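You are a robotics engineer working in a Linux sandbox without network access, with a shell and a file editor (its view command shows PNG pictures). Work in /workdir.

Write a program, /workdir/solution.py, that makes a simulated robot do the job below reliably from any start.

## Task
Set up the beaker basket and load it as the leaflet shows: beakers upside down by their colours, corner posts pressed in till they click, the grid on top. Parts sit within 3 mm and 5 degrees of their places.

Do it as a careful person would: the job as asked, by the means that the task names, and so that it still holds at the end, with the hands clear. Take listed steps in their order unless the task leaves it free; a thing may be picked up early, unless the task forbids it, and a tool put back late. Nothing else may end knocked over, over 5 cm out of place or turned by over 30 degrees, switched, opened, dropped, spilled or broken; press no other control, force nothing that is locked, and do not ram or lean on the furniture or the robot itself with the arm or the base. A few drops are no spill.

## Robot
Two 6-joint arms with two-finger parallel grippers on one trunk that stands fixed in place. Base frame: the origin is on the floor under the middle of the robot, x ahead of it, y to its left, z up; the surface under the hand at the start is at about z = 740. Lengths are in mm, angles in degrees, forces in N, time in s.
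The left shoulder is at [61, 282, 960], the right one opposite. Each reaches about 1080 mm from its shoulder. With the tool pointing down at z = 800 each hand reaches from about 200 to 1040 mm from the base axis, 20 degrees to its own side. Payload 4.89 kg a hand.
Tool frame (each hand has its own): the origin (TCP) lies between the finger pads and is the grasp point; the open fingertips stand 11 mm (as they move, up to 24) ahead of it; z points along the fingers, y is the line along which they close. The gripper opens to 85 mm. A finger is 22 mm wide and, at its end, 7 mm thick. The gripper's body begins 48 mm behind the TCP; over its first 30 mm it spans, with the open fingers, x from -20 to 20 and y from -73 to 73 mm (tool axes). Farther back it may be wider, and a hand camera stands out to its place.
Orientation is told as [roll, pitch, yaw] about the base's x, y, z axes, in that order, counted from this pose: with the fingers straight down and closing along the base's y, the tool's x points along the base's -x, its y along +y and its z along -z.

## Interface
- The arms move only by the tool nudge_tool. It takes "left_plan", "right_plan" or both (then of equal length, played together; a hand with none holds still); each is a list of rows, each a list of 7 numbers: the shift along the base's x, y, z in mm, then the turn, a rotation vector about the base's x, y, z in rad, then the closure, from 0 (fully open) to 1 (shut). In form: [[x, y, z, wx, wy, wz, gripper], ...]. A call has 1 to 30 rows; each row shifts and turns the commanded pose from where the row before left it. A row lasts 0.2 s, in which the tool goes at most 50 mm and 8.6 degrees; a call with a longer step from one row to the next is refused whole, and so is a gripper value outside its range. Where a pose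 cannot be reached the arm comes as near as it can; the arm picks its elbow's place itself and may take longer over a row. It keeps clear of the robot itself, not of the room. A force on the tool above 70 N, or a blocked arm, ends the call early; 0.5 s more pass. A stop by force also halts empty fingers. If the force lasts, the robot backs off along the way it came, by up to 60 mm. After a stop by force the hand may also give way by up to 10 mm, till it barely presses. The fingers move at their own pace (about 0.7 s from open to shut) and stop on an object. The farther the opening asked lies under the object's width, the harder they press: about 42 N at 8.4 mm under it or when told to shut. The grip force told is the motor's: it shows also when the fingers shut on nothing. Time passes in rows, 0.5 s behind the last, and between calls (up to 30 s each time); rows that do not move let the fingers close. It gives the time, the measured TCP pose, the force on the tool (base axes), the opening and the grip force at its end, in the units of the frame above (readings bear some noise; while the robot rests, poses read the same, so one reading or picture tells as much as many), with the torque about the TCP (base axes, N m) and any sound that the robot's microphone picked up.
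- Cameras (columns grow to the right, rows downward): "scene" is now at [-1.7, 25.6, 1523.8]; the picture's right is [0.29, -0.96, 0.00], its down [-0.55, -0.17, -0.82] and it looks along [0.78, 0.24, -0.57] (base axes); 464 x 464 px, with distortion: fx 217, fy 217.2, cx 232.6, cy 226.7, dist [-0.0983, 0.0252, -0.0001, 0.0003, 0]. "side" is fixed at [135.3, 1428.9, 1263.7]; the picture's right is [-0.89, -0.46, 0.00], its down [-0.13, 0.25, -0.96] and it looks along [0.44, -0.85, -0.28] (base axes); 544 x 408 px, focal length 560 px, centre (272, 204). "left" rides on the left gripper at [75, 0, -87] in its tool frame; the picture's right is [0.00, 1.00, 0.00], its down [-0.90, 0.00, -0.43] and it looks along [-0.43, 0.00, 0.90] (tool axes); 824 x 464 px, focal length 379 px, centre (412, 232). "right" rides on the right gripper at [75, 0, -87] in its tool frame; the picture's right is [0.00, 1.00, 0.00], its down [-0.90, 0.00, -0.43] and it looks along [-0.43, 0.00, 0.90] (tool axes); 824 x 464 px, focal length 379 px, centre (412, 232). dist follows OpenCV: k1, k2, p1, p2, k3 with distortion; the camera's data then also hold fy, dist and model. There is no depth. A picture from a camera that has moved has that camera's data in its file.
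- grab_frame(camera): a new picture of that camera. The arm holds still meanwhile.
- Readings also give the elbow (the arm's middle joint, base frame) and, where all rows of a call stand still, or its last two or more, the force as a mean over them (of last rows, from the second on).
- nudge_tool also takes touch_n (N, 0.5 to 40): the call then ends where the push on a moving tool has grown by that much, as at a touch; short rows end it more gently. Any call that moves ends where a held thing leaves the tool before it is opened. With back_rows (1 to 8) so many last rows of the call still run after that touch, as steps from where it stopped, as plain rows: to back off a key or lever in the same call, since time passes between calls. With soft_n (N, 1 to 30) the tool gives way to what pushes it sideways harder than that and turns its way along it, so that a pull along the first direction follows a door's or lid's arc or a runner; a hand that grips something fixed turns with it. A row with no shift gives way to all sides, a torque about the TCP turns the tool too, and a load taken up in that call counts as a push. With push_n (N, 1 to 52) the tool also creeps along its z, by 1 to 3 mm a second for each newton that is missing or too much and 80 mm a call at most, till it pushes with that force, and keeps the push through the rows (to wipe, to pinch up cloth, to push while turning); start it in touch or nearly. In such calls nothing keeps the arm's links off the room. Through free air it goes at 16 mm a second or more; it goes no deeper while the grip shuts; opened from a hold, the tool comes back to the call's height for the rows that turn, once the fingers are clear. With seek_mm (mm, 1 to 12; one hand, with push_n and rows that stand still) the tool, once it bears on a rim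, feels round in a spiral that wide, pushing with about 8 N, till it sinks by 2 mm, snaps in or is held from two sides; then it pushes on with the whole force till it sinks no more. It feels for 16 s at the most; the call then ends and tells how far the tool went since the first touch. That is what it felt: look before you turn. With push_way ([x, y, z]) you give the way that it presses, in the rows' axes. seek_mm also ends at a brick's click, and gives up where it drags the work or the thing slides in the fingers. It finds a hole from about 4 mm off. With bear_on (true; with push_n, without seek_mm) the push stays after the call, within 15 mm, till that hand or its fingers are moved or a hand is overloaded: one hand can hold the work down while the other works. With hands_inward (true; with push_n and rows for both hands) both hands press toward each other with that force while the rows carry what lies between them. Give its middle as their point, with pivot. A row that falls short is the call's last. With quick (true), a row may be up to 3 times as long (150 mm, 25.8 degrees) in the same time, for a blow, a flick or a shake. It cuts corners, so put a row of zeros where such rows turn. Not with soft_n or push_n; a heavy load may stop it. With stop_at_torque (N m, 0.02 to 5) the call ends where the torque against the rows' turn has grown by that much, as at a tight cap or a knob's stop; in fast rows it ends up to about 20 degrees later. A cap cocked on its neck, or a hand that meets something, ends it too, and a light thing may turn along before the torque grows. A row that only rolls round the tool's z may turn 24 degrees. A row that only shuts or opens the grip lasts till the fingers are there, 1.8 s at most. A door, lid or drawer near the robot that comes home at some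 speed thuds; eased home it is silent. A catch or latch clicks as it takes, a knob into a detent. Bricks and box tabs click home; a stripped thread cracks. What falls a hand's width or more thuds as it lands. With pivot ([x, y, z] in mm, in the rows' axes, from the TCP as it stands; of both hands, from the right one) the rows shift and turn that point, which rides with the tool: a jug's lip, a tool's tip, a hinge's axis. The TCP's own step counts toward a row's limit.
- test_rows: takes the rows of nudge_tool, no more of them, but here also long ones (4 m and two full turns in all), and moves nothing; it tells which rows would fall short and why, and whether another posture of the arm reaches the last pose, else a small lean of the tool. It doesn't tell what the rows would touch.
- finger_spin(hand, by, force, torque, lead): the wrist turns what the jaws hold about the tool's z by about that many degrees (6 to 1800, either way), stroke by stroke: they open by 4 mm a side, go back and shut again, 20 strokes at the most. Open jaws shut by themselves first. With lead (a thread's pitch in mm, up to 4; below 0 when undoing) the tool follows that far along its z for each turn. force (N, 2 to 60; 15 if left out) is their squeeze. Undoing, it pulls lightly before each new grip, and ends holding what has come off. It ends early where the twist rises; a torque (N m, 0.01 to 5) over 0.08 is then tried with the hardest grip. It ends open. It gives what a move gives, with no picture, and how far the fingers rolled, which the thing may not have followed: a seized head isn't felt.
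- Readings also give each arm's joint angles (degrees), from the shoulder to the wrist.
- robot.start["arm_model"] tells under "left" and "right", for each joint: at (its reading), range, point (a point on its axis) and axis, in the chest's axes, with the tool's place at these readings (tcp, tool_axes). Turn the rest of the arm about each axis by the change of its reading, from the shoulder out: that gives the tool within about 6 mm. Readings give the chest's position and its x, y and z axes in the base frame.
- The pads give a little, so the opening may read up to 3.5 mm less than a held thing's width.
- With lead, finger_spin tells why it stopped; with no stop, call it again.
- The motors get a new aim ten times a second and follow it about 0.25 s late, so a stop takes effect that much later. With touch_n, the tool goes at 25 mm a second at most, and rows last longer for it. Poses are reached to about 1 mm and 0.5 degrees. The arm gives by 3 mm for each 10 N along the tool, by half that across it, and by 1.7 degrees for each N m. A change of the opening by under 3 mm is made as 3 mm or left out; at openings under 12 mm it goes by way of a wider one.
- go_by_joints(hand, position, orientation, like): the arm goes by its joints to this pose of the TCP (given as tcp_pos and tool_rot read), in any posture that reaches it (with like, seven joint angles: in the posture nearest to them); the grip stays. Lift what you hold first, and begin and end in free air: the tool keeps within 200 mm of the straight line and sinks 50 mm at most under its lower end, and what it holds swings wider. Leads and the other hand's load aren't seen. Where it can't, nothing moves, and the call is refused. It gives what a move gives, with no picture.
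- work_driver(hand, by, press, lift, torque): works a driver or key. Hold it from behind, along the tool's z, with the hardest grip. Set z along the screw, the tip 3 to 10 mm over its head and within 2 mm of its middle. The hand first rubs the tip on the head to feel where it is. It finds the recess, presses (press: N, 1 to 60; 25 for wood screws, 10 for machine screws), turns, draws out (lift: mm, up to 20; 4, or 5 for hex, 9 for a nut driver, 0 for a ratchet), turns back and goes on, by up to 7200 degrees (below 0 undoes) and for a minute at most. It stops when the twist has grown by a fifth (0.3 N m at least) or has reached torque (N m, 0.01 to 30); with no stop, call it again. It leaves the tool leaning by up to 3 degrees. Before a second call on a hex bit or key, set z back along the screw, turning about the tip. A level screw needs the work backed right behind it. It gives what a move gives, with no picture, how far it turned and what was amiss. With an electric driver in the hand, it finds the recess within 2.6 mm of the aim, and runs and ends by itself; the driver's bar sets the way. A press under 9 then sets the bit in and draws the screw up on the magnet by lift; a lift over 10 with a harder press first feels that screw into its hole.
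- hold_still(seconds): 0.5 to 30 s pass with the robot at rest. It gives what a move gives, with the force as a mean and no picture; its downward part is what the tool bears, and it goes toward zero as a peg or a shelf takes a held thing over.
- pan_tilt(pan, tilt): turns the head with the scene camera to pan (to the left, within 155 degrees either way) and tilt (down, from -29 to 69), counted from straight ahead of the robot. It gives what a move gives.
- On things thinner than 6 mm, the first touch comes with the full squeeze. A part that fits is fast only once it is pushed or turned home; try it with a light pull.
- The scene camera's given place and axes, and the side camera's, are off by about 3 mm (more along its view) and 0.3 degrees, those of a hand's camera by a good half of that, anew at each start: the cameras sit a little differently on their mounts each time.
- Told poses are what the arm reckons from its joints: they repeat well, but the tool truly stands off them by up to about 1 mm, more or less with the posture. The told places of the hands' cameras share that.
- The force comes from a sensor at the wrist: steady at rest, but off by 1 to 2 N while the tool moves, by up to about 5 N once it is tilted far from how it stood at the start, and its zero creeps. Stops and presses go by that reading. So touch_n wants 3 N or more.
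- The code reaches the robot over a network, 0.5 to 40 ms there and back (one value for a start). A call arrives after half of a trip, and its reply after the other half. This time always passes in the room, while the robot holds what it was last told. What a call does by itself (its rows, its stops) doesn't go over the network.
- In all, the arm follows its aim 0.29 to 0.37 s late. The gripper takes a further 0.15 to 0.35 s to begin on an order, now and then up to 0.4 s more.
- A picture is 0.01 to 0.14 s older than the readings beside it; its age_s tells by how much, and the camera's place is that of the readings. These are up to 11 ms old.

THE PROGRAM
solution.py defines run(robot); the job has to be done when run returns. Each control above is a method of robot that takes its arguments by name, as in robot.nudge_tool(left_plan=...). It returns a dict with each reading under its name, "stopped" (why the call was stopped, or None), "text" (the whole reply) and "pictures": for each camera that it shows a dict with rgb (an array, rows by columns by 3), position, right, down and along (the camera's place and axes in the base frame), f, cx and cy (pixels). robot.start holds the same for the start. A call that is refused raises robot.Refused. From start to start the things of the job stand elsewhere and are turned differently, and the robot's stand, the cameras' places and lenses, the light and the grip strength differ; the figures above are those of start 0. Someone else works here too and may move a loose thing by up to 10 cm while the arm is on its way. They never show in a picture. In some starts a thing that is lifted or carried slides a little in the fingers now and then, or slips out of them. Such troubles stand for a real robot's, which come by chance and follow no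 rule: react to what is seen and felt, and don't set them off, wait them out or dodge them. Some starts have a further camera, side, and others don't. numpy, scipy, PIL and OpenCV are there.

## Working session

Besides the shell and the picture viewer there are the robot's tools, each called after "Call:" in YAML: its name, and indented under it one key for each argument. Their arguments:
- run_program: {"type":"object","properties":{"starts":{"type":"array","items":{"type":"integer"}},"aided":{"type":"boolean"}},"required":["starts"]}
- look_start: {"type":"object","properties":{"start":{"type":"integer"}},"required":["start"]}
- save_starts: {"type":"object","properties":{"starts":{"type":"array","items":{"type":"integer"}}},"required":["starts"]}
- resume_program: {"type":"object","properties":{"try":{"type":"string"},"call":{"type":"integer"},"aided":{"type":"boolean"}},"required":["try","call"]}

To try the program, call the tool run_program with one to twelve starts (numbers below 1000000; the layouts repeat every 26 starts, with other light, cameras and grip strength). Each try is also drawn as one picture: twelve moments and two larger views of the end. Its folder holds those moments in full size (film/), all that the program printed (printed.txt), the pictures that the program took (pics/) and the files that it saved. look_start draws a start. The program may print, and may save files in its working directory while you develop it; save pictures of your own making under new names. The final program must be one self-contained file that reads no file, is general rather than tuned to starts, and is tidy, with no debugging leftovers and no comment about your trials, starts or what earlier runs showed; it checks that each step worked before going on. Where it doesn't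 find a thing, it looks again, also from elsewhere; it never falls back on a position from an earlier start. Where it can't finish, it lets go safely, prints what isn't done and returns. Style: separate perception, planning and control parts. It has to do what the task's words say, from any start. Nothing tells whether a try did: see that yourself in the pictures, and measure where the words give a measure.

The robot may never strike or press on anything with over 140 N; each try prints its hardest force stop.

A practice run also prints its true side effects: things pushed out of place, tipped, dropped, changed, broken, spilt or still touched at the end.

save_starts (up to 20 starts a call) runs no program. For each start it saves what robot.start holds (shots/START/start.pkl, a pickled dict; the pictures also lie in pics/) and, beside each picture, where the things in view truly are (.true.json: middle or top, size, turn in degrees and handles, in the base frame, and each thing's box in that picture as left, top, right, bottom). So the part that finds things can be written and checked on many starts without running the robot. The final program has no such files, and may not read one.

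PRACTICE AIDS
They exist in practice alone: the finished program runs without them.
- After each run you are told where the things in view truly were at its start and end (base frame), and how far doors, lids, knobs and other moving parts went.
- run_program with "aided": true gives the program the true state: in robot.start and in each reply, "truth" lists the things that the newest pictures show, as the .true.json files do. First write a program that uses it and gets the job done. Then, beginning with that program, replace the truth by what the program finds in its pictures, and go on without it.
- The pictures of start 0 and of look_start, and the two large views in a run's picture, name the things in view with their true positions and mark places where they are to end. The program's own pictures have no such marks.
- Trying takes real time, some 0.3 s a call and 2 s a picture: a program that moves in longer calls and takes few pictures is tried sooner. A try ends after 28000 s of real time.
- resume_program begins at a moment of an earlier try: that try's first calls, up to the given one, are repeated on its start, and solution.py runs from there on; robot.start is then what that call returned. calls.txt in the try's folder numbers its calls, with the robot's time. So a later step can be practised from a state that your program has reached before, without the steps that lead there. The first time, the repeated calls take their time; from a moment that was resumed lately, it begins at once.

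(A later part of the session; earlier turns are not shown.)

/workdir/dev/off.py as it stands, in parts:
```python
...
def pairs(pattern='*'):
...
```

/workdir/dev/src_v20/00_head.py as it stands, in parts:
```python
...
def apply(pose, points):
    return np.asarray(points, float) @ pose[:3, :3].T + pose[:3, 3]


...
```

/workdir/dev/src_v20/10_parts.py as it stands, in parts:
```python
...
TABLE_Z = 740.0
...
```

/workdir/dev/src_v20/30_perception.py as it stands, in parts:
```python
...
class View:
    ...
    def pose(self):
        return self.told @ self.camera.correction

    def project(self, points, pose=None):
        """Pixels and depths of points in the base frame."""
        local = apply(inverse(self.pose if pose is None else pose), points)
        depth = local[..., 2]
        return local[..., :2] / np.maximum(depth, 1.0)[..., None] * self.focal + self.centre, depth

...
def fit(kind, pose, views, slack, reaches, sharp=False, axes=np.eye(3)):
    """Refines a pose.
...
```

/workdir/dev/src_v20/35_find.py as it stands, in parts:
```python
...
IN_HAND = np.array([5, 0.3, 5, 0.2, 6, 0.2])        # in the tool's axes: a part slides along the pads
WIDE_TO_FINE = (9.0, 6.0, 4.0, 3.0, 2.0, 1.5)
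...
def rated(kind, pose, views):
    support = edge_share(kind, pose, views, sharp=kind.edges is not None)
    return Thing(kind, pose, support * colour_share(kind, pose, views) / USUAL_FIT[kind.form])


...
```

```bash
cd /workdir; sed -n 261,500p dev/src/60_job.py; cat dev/tail.py
```

```text
        """Measures the basket and how the part sits in the fingers; returns the stance that puts it in its place."""
        hand, load = self.hands[move.side], self.load
        views = self.watch()
        if not load.grasp.fits(hand.width):
            raise Trouble(f"the {load.thing.kind.name} slipped out of the fingers")
        if move.seat:
            if not self.track_basket(views):
                raise Trouble("the basket is not where it was")
            views[1:] = [registered(view, self.world.basket.pose) for view in views[1:]]
        for view in views[1:]:
            load.grasp = replace(load.grasp, hold=measure_hold(load.thing.kind, hand.tool, load.grasp.hold, view))
        goal = self.world.basket.pose @ move.seat.pose if move.seat else move.place.tool @ move.grasp.hold
        stance = self.planner.stance(move.side, load.thing.kind, goal, load.grasp, (), move.place.lift, hand.tool)
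        if stance is None:
            raise Trouble(f"there is no room for the hand with the {load.thing.kind.name}")
        return stance

    def lower(self, stance, engaged):
        """Brings the carried part down from above the stance; tells whether it went all the way."""
        hand, above = self.hands[self.load.side], shifted(stance.tool, Z * stance.lift)
        if distance(hand.aim, above) > 15 or turn_between(hand.aim, above) > 15:
            self.go(hand.side, above)
        hand.follow([above, shifted(stance.tool, Z * (engaged + 7))], 25)
        hand.feel(shifted(stance.tool, -Z * 2.5), 5, 2.4)
        return hand.tool[2, 3] - stance.tool[2, 3] < 7.5

    def release(self, stance):
        hand, load = self.hands[self.load.side], self.load
        load.thing.pose = stance.tool @ load.grasp.hold
        self.world.things.append(load.thing)
        self.load = None
        hand.set_opening(stance.opening)
        hand.follow([shifted(hand.aim, Z * stance.lift)], 25)

    def hand_over(self, move):
        """Passes the carried part to the other hand, in the air."""
        kind, onward = move.thing.kind, move.onward
        giver, taker = self.hands[move.side], self.hands[onward.side]
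        self.go(giver.side, move.place.tool)
        self.travel(taker.side, withdrawn(onward.pick.tool, WITHDRAWAL), FULL_OPENING)
        planned = move.place.tool @ move.grasp.hold
        seen = examine_held(kind, giver.tool, self.load.grasp.hold, [self.look(side) for side in SIDES])
        if not move.grasp.fits(giver.width):
            raise Trouble(f"the {kind.name} slipped out of the fingers")
        tool = seen.pose @ inverse(planned) @ onward.pick.tool
        taker.opening = onward.pick.opening
        taker.follow([withdrawn(tool, 35)], 20)
        if not taker.feel(tool, 4, 3):
            taker.set_opening(onward.grasp.width - onward.grasp.squeeze)
        taken = onward.grasp.fits(taker.width)
        if taken:
            self.load = Load(taker.side, move.thing, onward.grasp)
        leaving, opening = (giver, move.place.opening) if taken else (taker, onward.pick.opening)
        leaving.set_opening(opening)
        leaving.follow([withdrawn(leaving.aim, WITHDRAWAL)], 20)
        if not taken:
            raise Trouble(f"the {kind.name} could not be passed from hand to hand")

    def put(self, move):
        hand, thing = self.hands[move.side], move.thing
        self.go(move.side, shifted(move.place.tool, Z * move.place.lift))
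        hand.sounds.clear()
        for aside in (0.0, 0.0, 1.3, -1.3):
            stance = self.line_up(move)
            if distance(hand.aim, shifted(stance.tool, Z * stance.lift)) > 15:
                self.go(move.side, shifted(stance.tool, Z * stance.lift))
                stance = self.line_up(move)
            stance.tool = shifted(stance.tool, np.cross(stance.tool[:3, 1], Z) * aside)
            if self.lower(stance, ENGAGED[thing.kind.form] if move.seat else 0.0):
                self.release(stance)
                return
            hand.follow([shifted(stance.tool, Z * stance.lift)], 15)
        raise Trouble(f"the {thing.kind.name} does not go into its place")

    def press_home(self, seat):
        """Takes a post that stands in its socket by the tip and presses on its shoulder until it clicks."""
        post = seat.part
        stances = self.planner.stances(POST, post.pose, [post], itertools.product(SIDES, PRESS_GRASPS))
        if not stances:
            raise Trouble("a corner post cannot be reached from above")
        (side, grasp), stance = min(stances.items(), key=lambda item: item[0][1].cost + item[1].cost)
        hand = self.hands[side]
        hand.sounds.clear()
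        if not self.reach_for(side, post, grasp, stance):
            raise Trouble("a corner post does not stand where its socket was")
        if not grasp.fits(hand.width):
            seat.part, post.placed, post.pose = None, False, end_for_end(post.pose)
            raise Trouble("a corner post does not stand with its thin end up")
        for force in PRESS_FORCES:
            if not hand.heard_click():
                hand.press(force)
        seat.clicked = hand.heard_click()
        hand.let_go(stance.opening)
        hand.follow([shifted(stance.tool, Z * stance.lift)], 25)
        if not seat.clicked:
            raise Trouble("a corner post did not click")

    def drag(self, move):
        hand, above = self.hands[move.side], shifted(move.touch.tool, Z * 20)
        self.busy_at = move.thing.middle + move.shift
        self.go(move.side, shifted(move.touch.tool, Z * move.touch.lift), 0.0)
        hand.follow([above], 25)
        if hand.feel(shifted(above, -Z * 26), 4, 2):
            hand.send([shifted(hand.tool, -Z * DRAG_FORCE * ARM_GIVE)] * 3)
            hand.feel(shifted(hand.aim, move.shift), 20, 4)
        hand.follow([shifted(hand.tool, Z * move.touch.lift)], 15)
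        self.look_around(self.busy_at)

    def take(self, move):
        """Grips a thing and lifts it; tells whether it was still there."""
        hand, thing = self.hands[move.side], move.thing
        if not self.reach_for(move.side, thing, move.grasp, move.pick):
            return False
        if not move.grasp.fits(hand.width):
            self.world.doubt(thing)
            raise Trouble(f"the {thing.kind.name} is not between the fingers")
        self.world.things.remove(thing)
        deeper = apply(inverse(move.pick.tool), hand.tool[:3, 3])[2] if move.grasp.bearing else 0.0
        self.load = Load(move.side, thing, replace(move.grasp, hold=shifted(move.grasp.hold, -Z * deeper)))
        self.lift(move.pick.lift)
        return True

    def transfer(self, move):
        if not self.take(move):
            return
        while move.onward:
            self.hand_over(move)
            move = move.onward
        self.put(move)
        part, seat = move.thing, move.seat
        if seat:
            part.pose, part.placed = self.world.basket.pose @ seat.pose, True
            seat.part, seat.clicked = part, part.kind is POST and self.hands[move.side].heard_click()
            views = [self.look(side) for side in SIDES]
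            if not self.track_basket(views) or misplaced(self.world, part, views):
                self.inspect([seat])

    def fill_one(self, seats):
        """Moves one part to one of the empty seats, or a stage nearer to it."""
        kinds = {seat.kind for seat in seats}
        moves = (self.planner.next_move(self.world.loose(kinds), seats) for _ in self.searches(kinds))
        move = next(filter(None, moves), None)
        if move is None:
            raise Trouble(f"no {seats[0].kind.form} was found that can be taken")
        if self.locate(move.side, move.thing):
            move = self.planner.next_move([move.thing], [seat for seat in seats if seat.kind is move.thing.kind])
            if isinstance(move, Drag):
                self.drag(move)
            elif move is not None:
                self.transfer(move)

    def free_hands(self):
        """Puts back what is still carried, lets go and raises both hands clear of everything."""
        if self.load is not None:
            hand = self.hands[self.load.side]
            self.busy_at = hand.tool[:3, 3]
            if self.load.grasp.fits(hand.width):
                self.put_back()
            self.load = None
        for hand in self.hands.values():
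            if hand.opening < max(hand.width - 2, 12):
                hand.let_go(min(hand.width + 14, FULL_OPENING))
            short = self.planner.travel_height(()) + 30 - hand.aim[2, 3]
            if short > 0:
                hand.follow([shifted(hand.aim, Z * short)], 15)

    def put_back(self):
        load = self.load
        stances = self.planner.stances(load.thing.kind, load.thing.pose, (), [(load.side, load.grasp)])
        hand = self.hands[load.side]
        try:
            for stance in stances.values():
                hand.follow([shifted(hand.aim, Z * max(1.0, stance.tool[2, 3] + stance.lift - hand.aim[2, 3]))], 15)
                self.lower(stance, 20.0)
                self.release(stance)
        finally:
            if self.load is not None:
                self.load = None
                if load.grasp.fits(hand.width):
                    hand.feel(shifted(hand.aim, Z * (TABLE_Z + 25 - hand.aim[2, 3])), 5, 4)
                hand.set_opening(load.grasp.opening)

    # ---- The whole of it ----

    def open_step(self):
        return next((seats for seats in self.steps if not all(seat.done for seat in seats)), None)

    def seats_in_sight(self):
        """The seats that can be checked: beakers hide the dividers, and the grid hides everything."""
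        seats = sum(self.steps, [])
        for form in ("beaker", "grid"):
            if any(seat.part for seat in seats if seat.kind.form == form):
                seats = list(itertools.dropwhile(lambda seat: seat.kind.form != form, seats))
        return seats

    def work(self, first):
        self.free_hands()
        if self.steps:
            self.inspect(self.seats_in_sight())
            if self.busy_at is not None:
                self.look_around(self.busy_at)
        else:
            self.take_stock(first)
        while (seats := self.open_step()) and self.moves < MAX_MOVES:
            self.moves += 1
            unpressed = [seat for seat in seats if seat.part and not seat.done]
            if unpressed:
                self.press_home(unpressed[0])
            else:
                self.fill_one([seat for seat in seats if seat.part is None])
            if all(seat.done for seat in seats):
                self.inspect(self.seats_in_sight())

    def carry_out(self):
        troubles = Counter()         # by the number of seats that were done when they came
        while max(troubles.values(), default=0) < MAX_TROUBLES:
            try:
                self.work(first=not troubles)
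                break
            except SETBACKS as trouble:
                print(f"Trouble: {trouble}.")
                troubles[sum(seat.done for seats in self.steps for seat in seats)] += 1
        try:
            self.free_hands()
            for side in sorted(SIDES, key=lambda side: -self.hands[side].aim[2, 3]):
                self.park(side)
        except SETBACKS as trouble:
            print(f"The hands could not be drawn back: {trouble}.")
        undone = [seat.kind.name for seats in self.steps for seat in seats if not seat.done]
        if undone or not self.steps:
            print("Not done: " + (", ".join(undone) or "no part is in the basket") + ".")
        else:
            print("The basket is set up and loaded.")


def run(robot):
    Job(robot).carry_out()


# ---------------- development only ----------------
import pickle, traceback, time
np.set_printoptions(precision=1,suppress=True,linewidth=200)
DROP={}
class Spy:
    def __init__(s,robot):
        s.r=robot; s.start=robot.start; s.Refused=robot.Refused; s.n=0; s.truth=robot.start.get('truth',[]); s.last=robot.start
        s.job=s.load=None; s.count={}; s.rng=np.random.default_rng(int(abs(sum(robot.start['left_tcp_pos']))*100)+DROP.get('seed',0))
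    def __getattr__(s,name):
        f=getattr(s.r,name)
        def call(**kw):
            job=s.job; key=job and job.load and job.load.side+'_plan'
            if DROP and key in kw and 'touch_n' not in kw:
                if s.load is not job.load:
                    s.load=job.load; form=job.load.thing.kind.form; s.left=1e9
                    if s.rng.random()<DROP.get(form,0) and s.count.get(form,0)<DROP['max']: s.left=s.rng.uniform(20,DROP['far']); s.count[form]=s.count.get(form,0)+1
                rows=kw[key]; L=np.cumsum([np.linalg.norm(r[:3]) for r in rows])
                if L[-1]>s.left:
                    k=max(0,int(np.searchsorted(L,s.left))-1); s.left=1e9; g=rows[0][6]; op=1-min(85,job.load.grasp.width+8)/85
                    s.n+=1; r=f(**{key:(rows[:k]+[x[:6]+[op] for x in (rows[k:]+[[0]*7]*4)[:4]])[:30]})
                    s.n+=1; r=f(**{key:[[0]*6+[op]]*3+[[0]*6+[g]]*3}); print('   # DROP',s.n,job.load.thing.kind.name,r[key[:-4]+'tcp_pos'])
                    return dict(r,stopped='the held thing left the tool; the commanded pose is now the measured one')
                s.left-=L[-1]
            s.n+=1; r=f(**kw); s.truth=r.get('truth',s.truth)
            if name!='grab_frame':
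                s.last=r
                extra=[l for l in r['text'].split('\n') if not l.startswith(('left_','right_','time_s','chest','head','left joints','right joints')) and 'changed by as much' not in l]
                if extra: print('   #',s.n,extra)
            return r
        return call
def true_err(spy,kind,pose):
    name={'beaker':'juice beaker','basket':'beaker basket'}.get(kind.form,kind.name)
    c=apply(pose,{'basket':(0,0,32),'grid':(0,0,13.5)}.get(kind.form,kind.middle))
    ts=[t for t in spy.truth if t['name']==name]
    if not ts: return str(c)
    t=min(ts,key=lambda t:np.linalg.norm(t['centre']-c))
    a=0 if kind.round else wrap(2*(t['yaw']-heading(pose[:3,0])))/2
    return '(true-est %.1f %.1f %.1f y%.1f t%.1f)'%(*(t['centre']-c),a,t['tilt']-angle_between(pose[:3,2],Z))
def run(robot):
    spy=Spy(robot); spy.job=job=Job(spy); notes=[]; G=globals()
    def after(owner,name,log):
        f=owner[name] if isinstance(owner,dict) else getattr(owner,name)
        def g(*a,**k):
            r=f(*a,**k); t=log(r,*a)
            if t: print(spy.n,name,t)
            return r
        owner.__setitem__(name,g) if isinstance(owner,dict) else setattr(owner,name,g)
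    E=lambda t:'%s q%.2f %s'%(t.kind.name,t.quality,true_err(spy,t.kind,t.pose))
    def state(h,other=None):
        return dict(n=spy.n,side=h.side,tool=h.tool,width=h.width,corr=h.camera.correction,cast=h.camera.cast,truth=spy.truth,table=job.world.table,balls=other and other.balls(),other=other and (other.tool,other.width),
            world=[(t.kind.name,t.pose,t.placed) for t in job.world.things],load=job.load and (job.load.side,job.load.thing.kind.name,job.load.grasp.hold,job.hands[job.load.side].tool))
    after(Hand,'look',lambda r,h,o:notes.append(state(h,o)))
    after(Job,'take_stock',lambda r,j,a:' '.join('%s%.2f'%(t.kind.name[:2],t.quality) for t in j.world.things))
    after(Job,'locate',lambda r,j,s,t:'%s %s %s'%(s,r,E(t)))
    after(Job,'track_basket',lambda r,j,v:'%d %s'%(len(v),E(j.world.basket)))
    after(Job,'look_around',lambda r,j,p:'%s lacking %s'%(p,[k.name for k in PART_COUNTS if j.lacking(k)])+''.join('\n      odd %s %s yaw %d tilt %d'%(t['name'],t['centre'],t['yaw'],t['tilt'])+' seen %.0f off'%min(np.linalg.norm(x.middle-t['centre']) for x in j.world.things) for t in spy.truth if 'basket' not in t['name'] and (abs(t['tilt'])>8 and t['name']!='corner post' or min(np.linalg.norm(x.middle-t['centre']) for x in j.world.things)>6)))
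    last={}
    after(G,'rated',lambda r,*a:last.update(t=r))
    after(G,'examine',lambda r,*a:last.update(e=r))
    after(G,'is_still_there',lambda r,w,t,v:'%s d%.1f %s'%(r,mismatch(t.kind,t.pose,last['t'].pose)[0],E(last['t'])))
    after(G,'measure_hold',lambda r,k,tool,hold,v:'%d %s slid %.1f %.1f q%.2f %s'%(2,k.name,*mismatch(k,r,hold),last['t'].quality,true_err(spy,k,tool@r)))
    after(G,'examine_level',lambda r,*a:last.update(l=r))
    after(G,'misplaced',lambda r,w,p,v:(r or len(v)==2) and '%s d%.1f a%.1f %s free q%.2f'%(bool(r),*mismatch(p.kind,p.pose,(r or last['l']).pose),E(r or last['l']),last['e'].quality))
    def low(r,j,st,e):
        h=j.hands[j.load.side]; return '%s %s %s lean %.0f %s'%(r,h.side,h.tool[:3,3]-st.tool[:3,3],angle_between(h.tool[:3,2],-Z),true_err(spy,j.load.thing.kind,h.tool@j.load.grasp.hold))
    after(Job,'lower',low)
    after(Hand,'press',lambda r,h,f:'%d %s F%s w%s'%(f,h.tool[:3,3],h.reading('ft_force'),h.width))
    after(Planner,'next_move',lambda r,p,th,se:'NONE' if r is None else 'DRAG %s %s by %s'%(r.thing.kind.name,r.thing.middle,r.shift) if isinstance(r,Drag) else 'RELAY %s to %s'%(r.thing.middle,r.place.tool[:3,3]) if r.seat is None else '')
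    after(G,'examine_held',lambda r,k,tool,hold,v:'moved %.1f %.1f %s'%(*mismatch(k,r.pose,tool@hold),E(r)))
    after(Job,'reach_for',lambda r,j,s,t,g,st:g.bearing and 'edge %s w%.1f F%s'%(j.hands[s].tool[:3,3]-st.tool[:3,3],j.hands[s].width,j.hands[s].reading('ft_force')))
    try: job.carry_out()
    except Exception: print(traceback.format_exc())
    pickle.dump(notes+[state(job.hands['left'])],open('notes.pkl','wb'))
    print(' '*3000+'cpu',round(time.process_time()))
```

```bash
cd /workdir; cat dev/off.py dev/ed.py dev/pairs.py dev/rep.py; ls dev/keep | head -60; ls runs | tail -20; ls runs/020_start115 runs/020_start115/pics | head -20
```

```text
import sys,glob,time; sys.path.insert(0,'/workdir/dev')
from util import datasets,dataset
for f in sorted(glob.glob('/workdir/dev/src/[0-6]*.py')): exec(compile(open(f).read(),f,'exec'))
np.set_printoptions(precision=2,suppress=True,linewidth=200)
def views_of(f):
    data,T=dataset(f); cams={s:Camera() for s in SIDES}; V=[]
    for tag,s,tool,w,p in data:
        v=View(p,cams[s],[(tool,w)],np.zeros((0,4))); v.tag=tag; v.side=s; V.append(v)
    for s in SIDES: balance_colours(cams[s],[v for v in V if v.side==s and v.tag=='survey'])
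    return V,cams,T
def overlay(v,things,k=1,crop=None,sharp=False):
    im=cv2.resize(v.rgb[:,:,::-1],None,fx=k,fy=k,interpolation=cv2.INTER_CUBIC)
    for kind,pose in things:
        pts=(top_edges(kind,pose,v) if sharp else outline(kind,pose,v))[0]
        if kind.form=='leaflet': pts=kind.filled
        for p in v.project(apply(pose,pts))[0]:
            if abs(p).max()<3000: cv2.circle(im,tuple(np.round((p+.5)*k-.5).astype(int).tolist()),0 if kind.form!='leaflet' else 2,(255,0,255))
    return im
import util,pickle,os
CAM_R=np.array([[0,1,0],[-0.9026,0,-0.4305],[-0.4305,0,0.9026]]).T
KINDS={k.name:k for k in [BASKET,POST,GRID,LEAFLET,LONG_DIVIDER,SHORT_DIVIDER,BEAKER_BOARD,GRID_BOARD,*BEAKERS.values()]}
def pic_view(path,cam,width=85):
    p=util.load(path); R=np.array([p[k] for k in('right','down','along')]).T
    tool=pose_of(p['position'],Rotation.from_matrix(R).as_matrix())@inverse(pose_of((75,0,-87),Rotation.from_matrix(CAM_R).as_matrix()))
    return View(p,cam,[(tool,width)],np.zeros((0,4)))
def world_of(note):
    w=World(); w.things=[Thing(KINDS[k],p,placed=pl) for k,p,pl in note['world']]; return w
def survey_of(run):
    N=pickle.load(open(run+'/notes.pkl','rb')); N=N['notes'] if isinstance(N,dict) else N
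    fs=[f for f in sorted(glob.glob(run+'/pics/*.png')) if '/000_' not in f]; cams={s:Camera() for s in SIDES}
    V=[]
    for f in fs[:19]:
        s='left' if 'left' in f[-10:] else 'right'; v=pic_view(f,cams[s]); v.side=s; v.file=f; V.append(v)
    w=world_of(N[0]); S=V[:9]
    for s in SIDES:
        balance_colours(cams[s],[v for v in S if v.side==s])
    if os.path.exists(run+'/cal.pkl'): 
        for s,c in pickle.load(open(run+'/cal.pkl','rb')).items(): cams[s].correction=c
    else:
        for s in SIDES: calibrate(cams[s],[v for v in V[10:] if v.side==s],w.basket.pose,True)
        pickle.dump({s:cams[s].correction for s in SIDES},open(run+'/cal.pkl','wb'))
    w.table=find_table(S)
    return V,w,N[0]['truth']
def pic_of_call(run):
    ns=[int(l.split()[0]) for l in open(run+'/calls.txt') if 'grab_frame' in l]
    return dict(zip(ns,[f for f in sorted(glob.glob(run+'/pics/*.png'),key=lambda f:int(os.path.basename(f).split('_')[0])) if '/000_' not in f]))
def note_view(run,n):
    cam=Camera(); cam.correction=n['corr']; cam.cast=n['cast']
    return View(util.load(pic_of_call(run)[n['n']]),cam,n['tool'],n['width'])
KINDS['board']=BARE_BOARD
def notes_of(run): return pickle.load(open(run+'/notes.pkl','rb'))
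def view_of(run,n,P=None):
    cam=Camera(); cam.correction=n['corr']; cam.cast=n['cast']
    v=View(util.load((P or pic_of_call(run))[n['n']]),cam,[(n['tool'],n['width'])]+([n['other']] if 'other' in n else [(n['load'][3],{'post':18,'divider':4,'grid':12,'beaker':46}[KINDS[n['load'][1]].form])] if n['load'] else []),n['balls']); v.n=n['n']; return v
def views_before(run,call,count):
    N=[n for n in notes_of(run)[:-1] if n['n']<=call][-count:]; P=pic_of_call(run)
    w=world_of(N[-1]); w.table=N[-1]['table']
    return [view_of(run,n,P) for n in N],w,N[-1]
def crop_on(v,things,point,half=60,k=4,sharp=False):
    im=overlay(v,things,k,sharp=sharp); c=(v.project(point)[0]*k).astype(int); h=half*k
    im=cv2.copyMakeBorder(im,h,h,h,h,cv2.BORDER_CONSTANT); c=np.clip(c,0,[im.shape[1]-2*h-1,im.shape[0]-2*h-1])
    return im[c[1]:c[1]+2*h,c[0]:c[0]+2*h]
def cut(im,c,h):
    M=np.float32([[1,0,h-c[0]],[0,1,h-c[1]]]); return cv2.warpAffine(im,M,(2*h,2*h),flags=cv2.INTER_NEAREST)
def show_match(w,v,kind,pose,ignore=(),k=4,h=200,extra=()):
    u=w.unhidden(v,kind,pose,ignore); im=overlay(v,[(kind,pose),*extra],k)
    for q in match_edges(kind,pose,u,2.0).targets: cv2.circle(im,tuple(np.round((q+.5)*k-.5).astype(int).tolist()),2,(0,255,0))
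    return cut(im,v.project(apply(pose,kind.middle))[0]*k,h)
def seats_of(w,kind):
    S={POST:[pose_of((*s,RIM-POST_FOOT)) for s in SOCKETS],LONG_DIVIDER:[pose_of((0,0,FLOOR))],SHORT_DIVIDER:[pose_of((x,0,FLOOR),turn(Z,90)) for x in CROSS_SLOTS],GRID:[pose_of((0,0,99))],
       BEAKERS['red']:[pose_of((*c,FLOOR)) for c in CELLS if c[0]],BEAKERS['blue']:[pose_of((*c,FLOOR)) for c in CELLS if not c[0]]}[kind]
    return [Seat(kind,p) for p in S if not any(t.placed and t.kind is kind and distance(t.pose,w.basket.pose@p)<10 for t in w.things)]
def gname(g):
    t=inverse(g.hold); return 'lean%.0f tip%s w%.0f'%(np.degrees(np.arctan2(t[0,2],-t[2,2])),np.round(apply(t,(0,0,fingertip(g.width)))[::2]),g.width)
def world_at(r,call):
    N=[x for x in notes_of('/workdir/runs/'+r) if x['n']<=call][-1]; w=world_of(N); w.table=N['table']; return w,N
def plan_view(w,c,half=150,size=400,extra=()):
    im=np.full((size,size,3),235,np.uint8); k=size/2/half
    px=lambda P:np.round(np.c_[size/2-(P[:,1]-c[1])*k,size/2-(P[:,0]-c[0])*k]).astype(np.int32)
    C={'grey':(130,130,130),'yellow':(0,200,230),'white':(255,255,255),'red':(40,40,220),'blue':(220,90,30),'black':(0,0,0),'green':(40,150,40),'teal':(190,180,90),'ink':(200,160,200)}
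    items=[]
    for t in w.things:
        for s in (t.kind.pieces if t.kind.form=='grid' else [solid_corners(s) for s in t.kind.solids]):
            P=apply(t.pose,s)
            if t.kind is LEAFLET: P=P[:,:]; 
            items.append((P[:,2].max() if t.kind is not LEAFLET else 0,P,C[t.kind.colour]))
    for z,P,col in sorted(items,key=lambda i:i[0]):
        h=cv2.convexHull(px(P)); cv2.fillConvexPoly(im,h,col); cv2.polylines(im,[h],True,(60,60,60))
    for P in extra: cv2.polylines(im,[cv2.convexHull(px(P))],True,(255,0,255))
    return im
def pairs(pattern='*'):
    for f in sorted(glob.glob('/workdir/dev/keep/pairs_%s.pkl'%pattern)):
        for d in pickle.load(open(f,'rb')):
            V=[]
            for key,(corr,cast),balls in zip(('own','side'),d['cams'],(carried(hand_balls(85),d['other']),carried(hand_balls(round(d['width'])),d['tool']))):
                c=Camera(); c.correction,c.cast=corr,cast
                V.append(View(dict(d[key],rgb=cv2.imdecode(d[key]['rgb'],1)),c,[(d['tool'],d['width']),(d['other'],85)],balls))
            yield d,KINDS[d['kind']],V[0],registered(V[1],d['basket'])
def sub(f,a,b):
    import glob
    f=glob.glob('/workdir/dev/src/%s*.py'%f)[0] if f[0].isdigit() else f
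    s=open(f).read(); assert s.count(a)==1,(f,a,s.count(a)); open(f,'w').write(s.replace(a,b))
def subdef(f,name,new):
    """replace a whole def/class block"""
    import glob,re
    f=glob.glob('/workdir/dev/src/%s*.py'%f)[0] if f[0].isdigit() else f
    L=open(f).read().split('\n'); idx=[i for i,l in enumerate(L) if re.match(r'\s*(def|class) %s\b'%name,l)]; assert len(idx)==1,(name,idx)
    i=idx[0]; ind=len(L[i])-len(L[i].lstrip()); j=i+1
    while j<len(L) and (not L[j].strip() or len(L[j])-len(L[j].lstrip())>ind): j+=1
    while not L[j-1].strip(): j-=1
    open(f,'w').write('\n'.join(L[:i]+new.strip('\n').split('\n')+L[j:]))
exec(open('/workdir/dev/off.py').read())
# extracts the (own, side) picture pairs of line_up from clean runs -> dev/keep/pairs_<run>.pkl
def tool_of(p):
    Rm=np.array([p[x] for x in('right','down','along')]).T
    return pose_of(p['position'],Rotation.from_matrix(Rm).as_matrix())@inverse(pose_of((75,0,-87),Rotation.from_matrix(CAM_R).as_matrix()))
for r in sys.argv[1:]:
    run='/workdir/runs/'+r; P=pic_of_call(run); ns=sorted(P); side=lambda n:'left' if 'left' in P[n][-10:] else 'right'
    cams={s:Camera() for s in SIDES}; V={n:pic_view(P[n],cams[side(n)]) for n in ns[:19]}
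    for s in SIDES: balance_colours(cams[s],[V[n] for n in ns[:9] if side(n)==s])
    b=detect(World(),BASKET,[V[n] for n in ns[:9] if side(n)=='left'],WORK_AREA,1)[0].pose
    for s in SIDES: b=levelled(calibrate(cams[s],[V[n] for n in ns[10:19] if side(n)==s],b,s=='right'))
    out=[]
    for n in ns:
        if n+1 in P and n-5 not in P and n<620:
            p,q=util.load(P[n]),util.load(P[n+1]); t=tool_of(q); best=None
            for kind in PART_COUNTS:
                G=grasps_for(kind); a=[angle_between((t@g.hold)[:3,2],Z) for g in G]
                for g in [g for g,x in zip(G,a) if x<min(a)+.5 and x<8]:
                    v=View(q,cams[side(n+1)],[(t,g.width)],np.zeros((0,4))); u=View(p,cams[side(n)],[(t,g.width),(tool_of(p),85)],carried(hand_balls(round(g.width)),t))
                    c=colour_share(kind,t@g.hold,[v])+colour_share(kind,t@g.hold,[u])+rated(kind,t@g.hold,[u]).quality+rated(kind,t@g.hold,[v]).quality
                    if best is None or c>best[0]: best=(c,kind.name,g.hold,g.width)
            if best and best[0]>1.0:
                for x in (p,q): x['rgb']=cv2.imencode('.png',x['rgb'])[1]
                out.append(dict(tag=r[9:]+':%d'%n,own=q,side=p,tool=t,other=tool_of(p),kind=best[1],hold=best[2],width=best[3],basket=b,cams=[(cams[side(m)].correction,cams[side(m)].cast) for m in (n+1,n)]))
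    pickle.dump(out,open('/workdir/dev/keep/pairs_%s.pkl'%r,'wb')); print(r,len(out),flush=True)
import sys,pickle,glob,re,itertools,numpy as np
def judge(T):
    b=[t for t in T if t['name']=='beaker basket']
    if not b: return 'no basket in view'
    b=b[0]; a=np.radians(b['yaw']); R=np.array([[np.cos(a),np.sin(a),0],[-np.sin(a),np.cos(a),0],[0,0,1]])
    S={'long divider':[(0,0,4)],'short divider':[(-38,0,4),(38,0,4)],'juice beaker':[(x,y,18) for x in(-76,0,76) for y in(-38,38)],'corner post':[(x,y,50) for x in(-123,123) for y in(-85,85)],'hold-down grid':[(0,0,80.5)]}
    o=[]
    for k,ps in S.items():
        L=[R@(np.array(t['centre'])-b['centre']) for t in T if t['name']==k]
        o.append('%s %.1f'%(k.split()[0][:5],max(min([np.linalg.norm(l-p) for l in L]+[999]) for p in ps)))
    return ' '.join(o)
for run in sorted(glob.glob('/workdir/runs/%s*'%sys.argv[1]),key=lambda r:int(r.split('start')[1])):
    L=open(run+'/printed.txt').read().split('\n')
    try: N=pickle.load(open(run+'/notes.pkl','rb')); j=judge(N[-2]['truth'])
    except Exception as e: j=''
    print('==',run[-12:],j,'|',[l for l in L if l.startswith(('Not done','The basket'))])
    if len(sys.argv)>2: continue
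    keep=[re.sub(r'\s+',' ',l)[:150] for l in L if re.search(r"Trouble|Traceback|Error|misplaced True|NONE|lower False|there False|locate \w+ False|stopped(?!.*touch)|could not|DROP|DRAG|odd|edge|examine_held",l)]
    keep=[l for l in keep if 'part slipped' not in l]; out=[];seen={}
    for l in keep:
        k=l[:45] if 'odd' in l or 'DROP' in l else re.sub(r'[-\d. ]+',' ',l); seen[k]=seen.get(k,0)+1
        if seen[k]<=1: out.append((k,l))
    for k,l in out: print('   ',l,'x%d'%seen[k] if seen[k]>1 else '')
019_start89
019_start91
020_start102
020_start115
pairs_020_start100.pkl
pairs_020_start101.pkl
pairs_020_start102.pkl
pairs_020_start103.pkl
pairs_020_start104.pkl
pairs_020_start105.pkl
pairs_020_start115.pkl
pairs_020_start117.pkl
pairs_020_start96.pkl
pairs_020_start97.pkl
pairs_020_start98.pkl
pairs_020_start99.pkl
017_start92
017_start93
017_start94
017_start95
018_start89
019_start81
019_start89
019_start91
020_start100
020_start101
020_start102
020_start103
020_start104
020_start105
020_start115
020_start117
020_start96
020_start97
020_start98
020_start99
runs/020_start115:
calls.txt
film
film.png
pics
printed.txt
solution.py

runs/020_start115/pics:
000_left.json
000_left.png
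000_right.json
000_right.png
000_scene.json
000_scene.png
000_side.json
000_side.png
003_right.json
003_right.png
006_right.json
```

```bash
cd /workdir; cat > /tmp/p1.py <<'E'
exec(open('/workdir/dev/off.py').read())
rows=[]
for d,kind,own,side in pairs('020*'):
    tool,hold=d['tool'],d['hold']; before=tool@hold
    after=fit(kind,before,[side],IN_HAND,(14.0,)+WIDE_TO_FINE,axes=tool[:3,:3])
    old,new=(apply(p,kind.filled) for p in (before,after))
    mv=np.abs(new-old).max(); px=np.abs(side.project(new)[0]-side.project(old)[0]).max()
    q=[rated(kind,p,[v]).quality for v in (own,side) for p in (before,after)]
    pxo=np.abs(own.project(new)[0]-own.project(old)[0]).max()
    # where does the sight ray land
    c=side.pose[:3,3]; t=apply(before,kind.middle); land=c+(t-c)*(c[2]-TABLE_Z)/(c[2]-t[2])
    rows.append((d['tag'],kind.name,mv,px,pxo,q,land))
    if (mv>=1.2 and px>=2) or q[2]<0.6: print('%-10s %-14s mv%5.1f px%5.1f own px%5.1f own %.2f>%.2f side %.2f>%.2f'%(d['tag'],kind.name,mv,px,pxo,*q),np.round(land[:2]))
pickle.dump(rows,open('/tmp/p1.pkl','wb')); print(len(rows))
E
OMP_NUM_THREADS=1 timeout 560 python3 /tmp/p1.py
```

```text
100:56     long divider   mv  2.4 px  3.5 own px  6.0 own 1.27>1.35 side 1.18>1.14 [666. 654.]
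100:135    blue beaker    mv  2.8 px  3.6 own px  8.8 own 1.04>1.09 side 0.80>1.05 [849. 652.]
100:157    blue beaker    mv  2.5 px  2.9 own px  2.8 own 0.92>0.94 side 0.96>1.01 [861. 728.]
100:201    red beaker     mv  3.2 px  2.1 own px  4.9 own 1.01>0.91 side 0.83>1.07 [1040.  643.]
100:223    red beaker     mv  2.8 px  2.0 own px  2.2 own 1.03>1.05 side 0.78>1.09 [837. 635.]
100:274    corner post    mv  1.3 px  2.0 own px  1.5 own 1.04>1.01 side 0.44>0.54 [994.  50.]
100:339    corner post    mv  0.8 px  1.3 own px  1.4 own 1.02>1.01 side 0.51>0.57 [822. 151.]
100:393    corner post    mv  4.2 px  5.4 own px 11.0 own 0.78>0.94 side 0.09>0.86 [1296.  559.]
101:57     long divider   mv  1.6 px  2.1 own px  6.9 own 0.99>1.05 side 1.13>1.20 [1108.  390.]
101:157    red beaker     mv  2.8 px  2.6 own px 10.6 own 1.06>0.71 side 0.91>0.97 [ 800. -112.]
101:179    blue beaker    mv  1.6 px  2.1 own px  3.3 own 0.97>0.96 side 1.01>1.01 [832. -33.]
101:274    corner post    mv  6.1 px  4.8 own px 12.7 own 0.37>0.36 side 0.00>0.03 [ 800. -345.]
101:347    corner post    mv  5.8 px 10.1 own px 17.4 own 0.69>1.14 side 0.00>1.11 [633. 743.]
101:410    corner post    mv  0.0 px  0.0 own px  0.0 own 0.04>0.04 side 0.00>0.00 [1030. -161.]
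101:545    corner post    mv  4.1 px  4.5 own px  7.8 own 0.76>0.66 side 0.14>0.84 [1076.  677.]
102:57     long divider   mv  3.5 px  3.5 own px  7.6 own 1.22>1.21 side 0.85>1.06 [1103.  472.]
102:85     short divider  mv  1.9 px  2.2 own px  6.3 own 1.23>1.24 side 1.09>1.10 [861. 408.]
102:107    short divider  mv  2.7 px  2.9 own px  7.3 own 1.21>1.23 side 0.83>1.01 [894. 474.]
102:135    blue beaker    mv  2.5 px  3.0 own px  8.8 own 0.95>0.96 side 0.92>1.00 [914. 640.]
102:182    blue beaker    mv  2.3 px  2.9 own px  7.5 own 1.00>1.01 side 0.86>1.00 [920. 613.]
102:204    red beaker     mv  2.6 px  2.2 own px  4.1 own 1.08>1.10 side 0.84>0.96 [881. 701.]
102:226    red beaker     mv  1.7 px  2.2 own px  3.7 own 1.02>1.00 side 0.99>1.01 [945.   8.]
103:57     long divider   mv  5.1 px  7.1 own px 13.4 own 1.20>1.29 side 0.32>1.14 [1104.  324.]
103:431    corner post    mv  1.3 px  1.8 own px  2.2 own 1.12>1.16 side 0.35>0.29 [990. 464.]
104:57     long divider   mv  3.4 px  3.4 own px  5.2 own 1.25>1.29 side 1.04>1.12 [1052.  497.]
104:113    short divider  mv  2.3 px  2.5 own px  5.5 own 1.21>1.24 side 1.08>1.10 [846. 488.]
104:141    blue beaker    mv  2.5 px  2.9 own px  2.8 own 1.05>1.06 side 0.81>1.05 [952. 597.]
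104:163    blue beaker    mv  2.4 px  2.7 own px  5.4 own 1.00>1.05 side 0.82>1.00 [1044.  584.]
104:207    red beaker     mv  3.3 px  3.1 own px  6.3 own 1.05>0.83 side 0.65>0.89 [833. 707.]
104:251    red beaker     mv  3.0 px  2.7 own px  3.8 own 0.98>0.99 side 0.60>0.81 [746. 544.]
104:343    corner post    mv  2.1 px  2.6 own px  4.8 own 0.75>0.93 side 0.92>1.02 [1263.  605.]
105:56     long divider   mv  2.1 px  2.1 own px  6.2 own 1.34>1.34 side 0.75>1.07 [904. 643.]
105:107    short divider  mv  2.9 px  2.2 own px  8.1 own 1.29>1.30 side 0.92>1.00 [935. 570.]
105:135    blue beaker    mv  2.0 px  2.2 own px  5.8 own 0.85>0.87 side 0.97>1.05 [796. 724.]
105:157    red beaker     mv  2.2 px  2.8 own px  4.8 own 1.06>1.09 side 0.95>0.99 [983. 724.]
105:179    blue beaker    mv  2.0 px  2.4 own px  4.1 own 1.05>1.09 side 0.74>0.98 [935. 632.]
105:201    red beaker     mv  2.9 px  3.7 own px  5.0 own 1.05>1.07 side 0.65>0.95 [1022.  647.]
105:245    red beaker     mv  2.0 px  2.5 own px  4.3 own 0.98>0.99 side 1.01>1.04 [824. 515.]
105:273    corner post    mv  0.5 px  0.3 own px  2.3 own 0.91>0.86 side 0.53>0.49 [995. 578.]
105:360    corner post    mv  1.8 px  1.9 own px  4.5 own 0.92>0.95 side 0.51>0.39 [877. 345.]
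105:413    corner post    mv  4.2 px  4.3 own px  9.7 own 1.04>0.69 side 0.07>0.58 [1114.  770.]
105:450    hold-down grid mv  2.5 px  2.6 own px 18.7 own 1.22>1.06 side 0.80>0.90 [916. 484.]
115:56     long divider   mv  2.8 px  3.5 own px 13.3 own 1.25>1.28 side 1.01>1.11 [823. 670.]
115:106    short divider  mv  2.8 px  3.3 own px  6.4 own 1.23>1.24 side 1.02>1.07 [782. 638.]
115:156    blue beaker    mv  1.8 px  2.4 own px  3.2 own 1.01>1.05 side 0.85>0.86 [762. 682.]
115:200    red beaker     mv  2.4 px  3.0 own px  5.4 own 1.08>1.08 side 0.90>0.98 [839. 714.]
115:222    red beaker     mv  1.7 px  2.0 own px  4.4 own 0.66>0.66 side 1.03>1.00 [847. 108.]
115:244    red beaker     mv  3.2 px  3.7 own px  8.6 own 0.98>1.03 side 0.67>0.95 [858. 239.]
115:272    corner post    mv  5.1 px  8.0 own px  4.8 own 0.89>0.88 side 0.80>0.89 [824. 350.]
115:306    corner post    mv  1.4 px  2.1 own px  3.9 own 0.82>0.94 side 0.37>0.37 [492. 575.]
115:365    corner post    mv  4.3 px  6.9 own px  9.6 own 0.60>0.81 side 0.29>0.90 [784. 206.]
117:57     long divider   mv  2.1 px  2.3 own px  6.1 own 1.21>1.27 side 1.13>1.19 [1066.  317.]
117:85     short divider  mv  2.7 px  2.9 own px  5.6 own 0.92>0.95 side 1.20>1.21 [866. 253.]
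117:107    short divider  mv  2.5 px  2.8 own px  6.2 own 1.13>1.16 side 1.23>1.28 [853. 333.]
117:136    red beaker     mv  1.6 px  2.5 own px  6.5 own 0.97>0.97 side 0.89>0.99 [1118.  -53.]
117:230    red beaker     mv  2.4 px  2.8 own px  6.5 own 1.09>0.97 side 1.03>0.96 [ 887. -169.]
117:281    corner post    mv  1.8 px  3.3 own px  5.8 own 1.06>0.95 side 0.65>0.98 [ 929. -218.]
117:313    corner post    mv  3.1 px  4.1 own px  7.8 own 0.00>0.07 side 0.04>0.36 [918.  72.]
117:333    corner post    mv  1.4 px  1.6 own px  4.8 own 0.88>0.76 side 0.45>0.45 [861.  66.]
117:384    corner post    mv  3.2 px  5.0 own px 13.0 own 0.83>0.68 side 0.25>1.22 [1299.  305.]
117:438    corner post    mv  3.7 px  5.8 own px 15.8 own 0.77>0.34 side 0.07>1.14 [ 689. -260.]
117:478    hold-down grid mv  2.0 px  2.7 own px  4.4 own 1.16>1.16 side 1.10>1.16 [956. 237.]
96:57      long divider   mv  2.2 px  2.4 own px  7.0 own 1.25>1.31 side 1.06>1.16 [1068.  391.]
96:107     short divider  mv 10.7 px 12.6 own px 13.9 own 1.13>1.23 side 0.38>1.19 [858. 395.]
96:188     red beaker     mv  1.7 px  2.7 own px  6.9 own 0.92>0.96 side 0.90>0.94 [1143.   30.]
96:210     blue beaker    mv  2.9 px  3.6 own px  6.2 own 1.06>1.08 side 0.97>1.04 [915. 372.]
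96:282     red beaker     mv  2.4 px  3.2 own px  7.0 own 0.95>0.88 side 0.87>1.05 [844. 462.]
96:311     corner post    mv  0.5 px  0.6 own px  1.8 own 0.93>0.95 side 0.32>0.27 [ 999. -120.]
96:425     corner post    mv  0.0 px  0.0 own px  0.0 own 0.00>0.00 side 0.00>0.00 [707. 377.]
96:445     corner post    mv  1.7 px  2.1 own px  4.8 own 0.96>0.90 side 1.15>1.19 [1098.  403.]
96:483     hold-down grid mv  3.9 px  3.6 own px  8.7 own 1.17>1.12 side 0.63>1.05 [963. 303.]
97:57      long divider   mv  2.2 px  2.4 own px  4.9 own 1.22>1.29 side 1.15>1.17 [1060.  367.]
97:85      short divider  mv  2.0 px  2.3 own px  4.0 own 1.21>1.23 side 1.13>1.17 [858. 294.]
97:162     blue beaker    mv  2.9 px  3.1 own px  8.3 own 1.00>1.01 side 1.04>1.08 [906. 352.]
97:184     red beaker     mv  2.5 px  3.9 own px  8.3 own 1.05>1.03 side 0.54>0.93 [1078.  -95.]
97:310     red beaker     mv  2.1 px  2.5 own px  4.7 own 1.08>1.07 side 1.07>1.07 [947. 403.]
97:390     corner post    mv  5.2 px  6.2 own px 12.0 own 0.74>1.24 side 0.07>1.09 [693. 515.]
97:493     corner post    mv  1.8 px  2.6 own px  4.5 own 0.58>0.64 side 1.23>1.25 [1317.  351.]
97:556     hold-down grid mv  3.2 px  2.4 own px  8.0 own 1.06>1.16 side 0.83>1.15 [951. 282.]
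98:56      long divider   mv  1.5 px  2.6 own px  4.1 own 1.25>1.28 side 1.17>1.21 [1082.  385.]
98:289     corner post    mv  0.0 px  0.0 own px  0.0 own 0.76>0.76 side 0.01>0.01 [ 829. -346.]
98:463     corner post    mv  1.9 px  2.5 own px  6.8 own 1.26>1.30 side 1.07>0.91 [684. 512.]
99:57      long divider   mv  3.8 px  3.9 own px  8.6 own 1.15>1.18 side 1.05>1.18 [1067.  457.]
99:107     short divider  mv  1.8 px  2.2 own px  5.9 own 1.17>1.22 side 1.22>1.20 [850. 451.]
99:158     blue beaker    mv  2.7 px  3.2 own px  9.5 own 0.93>0.93 side 1.01>1.07 [869. 615.]
99:207     blue beaker    mv  2.1 px  2.6 own px  6.5 own 0.97>0.97 side 0.92>1.03 [878. 597.]
99:229     red beaker     mv  3.5 px  4.2 own px 10.8 own 1.04>1.06 side 0.79>1.06 [943. 690.]
99:273     red beaker     mv  1.2 px  2.3 own px  2.0 own 0.96>0.99 side 0.96>1.01 [873. 116.]
99:308     corner post    mv  2.7 px  3.0 own px  5.8 own 0.91>0.92 side 0.21>0.87 [1051.  -70.]
99:339     corner post    mv  1.7 px  2.5 own px  6.0 own 1.22>1.18 side 0.98>1.04 [744. 588.]
99:372     corner post    mv  7.1 px  8.1 own px 26.0 own 0.00>0.21 side 0.00>0.19 [800. 171.]
99:425     corner post    mv  8.7 px 10.0 own px 32.2 own 0.00>0.25 side 0.00>0.07 [798. 167.]
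169
```

```bash
cd /workdir; ls dev/keep/020_start102 | head; cat runs/020_start102/printed.txt | cut -c1-300 | head -30; sed -n 225,300p runs/020_start102/calls.txt | cut -c1-160; cat dev/t_mc.py; cat dev/t_plan.py
```

```text
000_left.json
000_left.png
000_right.json
000_right.png
000_scene.json
000_scene.png
000_side.json
000_side.png
003_right.json
003_right.png
Trouble: the part slipped out of the fingers.
Trouble: no beaker was found that can be taken.
Trouble: no beaker was found that can be taken.
Trouble: no beaker was found that can be taken.
Trouble: no beaker was found that can be taken.
Trouble: no beaker was found that can be taken.
Trouble: no beaker was found that can be taken.
Trouble: no beaker was found that can be taken.
Trouble: no beaker was found that can be taken.
Not done: red beaker, corner post, corner post, corner post, corner post, hold-down grid.
225 487.2 s nudge_tool
226 487.2 s grab_frame
227 487.3 s grab_frame
228 488.9 s nudge_tool
229 495.2 s nudge_tool
230 496.9 s nudge_tool
231 499.0 s nudge_tool
232 499.0 s grab_frame
233 499.0 s grab_frame
234 504.0 s nudge_tool
235 507.3 s nudge_tool
236 507.3 s grab_frame
237 511.3 s nudge_tool
238 511.3 s grab_frame
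239 516.0 s nudge_tool
240 517.5 s nudge_tool
241 517.5 s grab_frame
242 520.4 s nudge_tool
243 522.7 s nudge_tool
244 524.2 s nudge_tool
245 525.9 s nudge_tool
246 529.4 s nudge_tool
247 532.6 s nudge_tool
248 532.6 s grab_frame
249 532.7 s grab_frame
250 534.4 s nudge_tool
251 540.6 s nudge_tool
252 542.5 s nudge_tool
253 544.6 s nudge_tool
254 544.6 s grab_frame
255 544.6 s grab_frame
256 551.7 s nudge_tool
257 554.0 s nudge_tool
258 554.1 s grab_frame
259 558.0 s nudge_tool
260 558.1 s grab_frame
261 563.6 s nudge_tool
262 563.6 s grab_frame
263 566.7 s nudge_tool
264 566.8 s grab_frame
265 569.9 s nudge_tool
266 570.0 s grab_frame
267 574.2 s nudge_tool
268 578.4 s nudge_tool
269 578.4 s grab_frame
270 581.5 s nudge_tool
271 581.6 s grab_frame
272 583.3 s nudge_tool
273 583.3 s grab_frame
274 586.5 s nudge_tool
275 586.5 s grab_frame
276 591.9 s nudge_tool
277 596.0 s nudge_tool
278 596.1 s grab_frame
279 600.0 s nudge_tool
280 600.1 s grab_frame
281 605.6 s nudge_tool
282 605.6 s grab_frame
283 608.7 s nudge_tool
284 608.8 s grab_frame
285 611.9 s nudge_tool
286 611.9 s grab_frame
287 616.2 s nudge_tool
288 620.4 s nudge_tool
289 620.4 s grab_frame
290 623.5 s nudge_tool
291 623.6 s grab_frame
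292 625.3 s nudge_tool
293 625.3 s grab_frame
294 628.4 s nudge_tool
295 628.5 s grab_frame
296 634.0 s nudge_tool
297 638.1 s nudge_tool
298 638.2 s grab_frame
299 642.1 s nudge_tool
300 642.1 s grab_frame
exec(open('/workdir/dev/off.py').read())
# random post poses -> is there a move?
run='/workdir/runs/'+sys.argv[1]; call=int(sys.argv[2]); n=int(sys.argv[3])
N=[x for x in notes_of(run)[:-1] if x['n']<=call][-1]; w=world_of(N); w.table=N['table']
w.things=[t for t in w.things if t.placed or t.kind is not POST]
pl=Planner(w); rng=np.random.default_rng(int(sys.argv[4]) if len(sys.argv)>4 else 0); B=w.of_kind(BEAKER_BOARD)[0]
res={}
while sum(res.values())<n:
    p=apply(B.pose,(rng.uniform(-130,130),rng.uniform(-150,-50),0)); yaw=rng.uniform(0,360)
    pose=pose_of(p,turn(Z,yaw)@turn(Y,90)); g=w.ground(apply(pose,part_balls(POST)[:,:3]))
    if np.ptp(g)>0: continue
    pose[2,3]=g[0]+9.05
    if w.clearance(carried(part_balls(POST),pose))<0 or w.inset(p[None])[0]<30: continue
    t=Thing(POST,pose); w.things.append(t); t0=time.time()
    if os.environ.get('FULL'):
        m=pl.transfer([t],seats_of(w,POST)[:1]); k='none' if m is None else 'direct' if m.seat else 'relay'
    else:
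        k='direct' if pl.stances(POST,pose,[t]) else 'spare' if pl.stances(POST,pose,[t],itertools.product(SIDES,spare_grasps(POST))) else 'none'
    res[k]=res.get(k,0)+1
    if k=='none': print(np.round(apply(inverse(B.pose),p)[:2]),round(wrap(yaw-heading(B.pose[:3,0]))),'%.1fs'%(time.time()-t0),'basket %.0f'%w.basket.distance_to(pose[None,:3,3])[0],flush=True)
    w.things.remove(t)
print(res)
exec(open('/workdir/dev/off.py').read())
for arg in sys.argv[1:]:
    r,call,name=arg.split(':'); kind=next(k for n,k in KINDS.items() if name in n)
    w,N=world_at(r,int(call)); pl=Planner(w)
    for t in w.loose([kind]):
        if kind.form=='divider' and t.pose[2,2]>.99: continue
        t0=time.time(); m=pl.next_move([t],seats_of(w,kind)); print(arg,t.middle,t.pose[:3,2],'%.1fs'%(time.time()-t0))
        if not m: print('  picks',[(k[0][0],gname(k[1])) for k in pl.stances(kind,t.pose,[t],itertools.product(SIDES,grasps_for(kind)+spare_grasps(kind)))][:10])
        if isinstance(m,Drag): print('   drag',m.side,m.touch.tool[:3,3],m.touch.tool[:3,2],m.shift); continue
        while m:
            print('  ',m.side,inverse(m.grasp.hold)[:3,3],'w%.0f b%.0f'%(m.grasp.width,m.grasp.bearing),'pick',m.pick.tool[:3,3],m.pick.tool[:3,2],'c%.1f'%m.pick.cost,'place',m.place.tool[:3,3],m.place.tool[:3,2],bool(m.seat)); m=m.onward
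```

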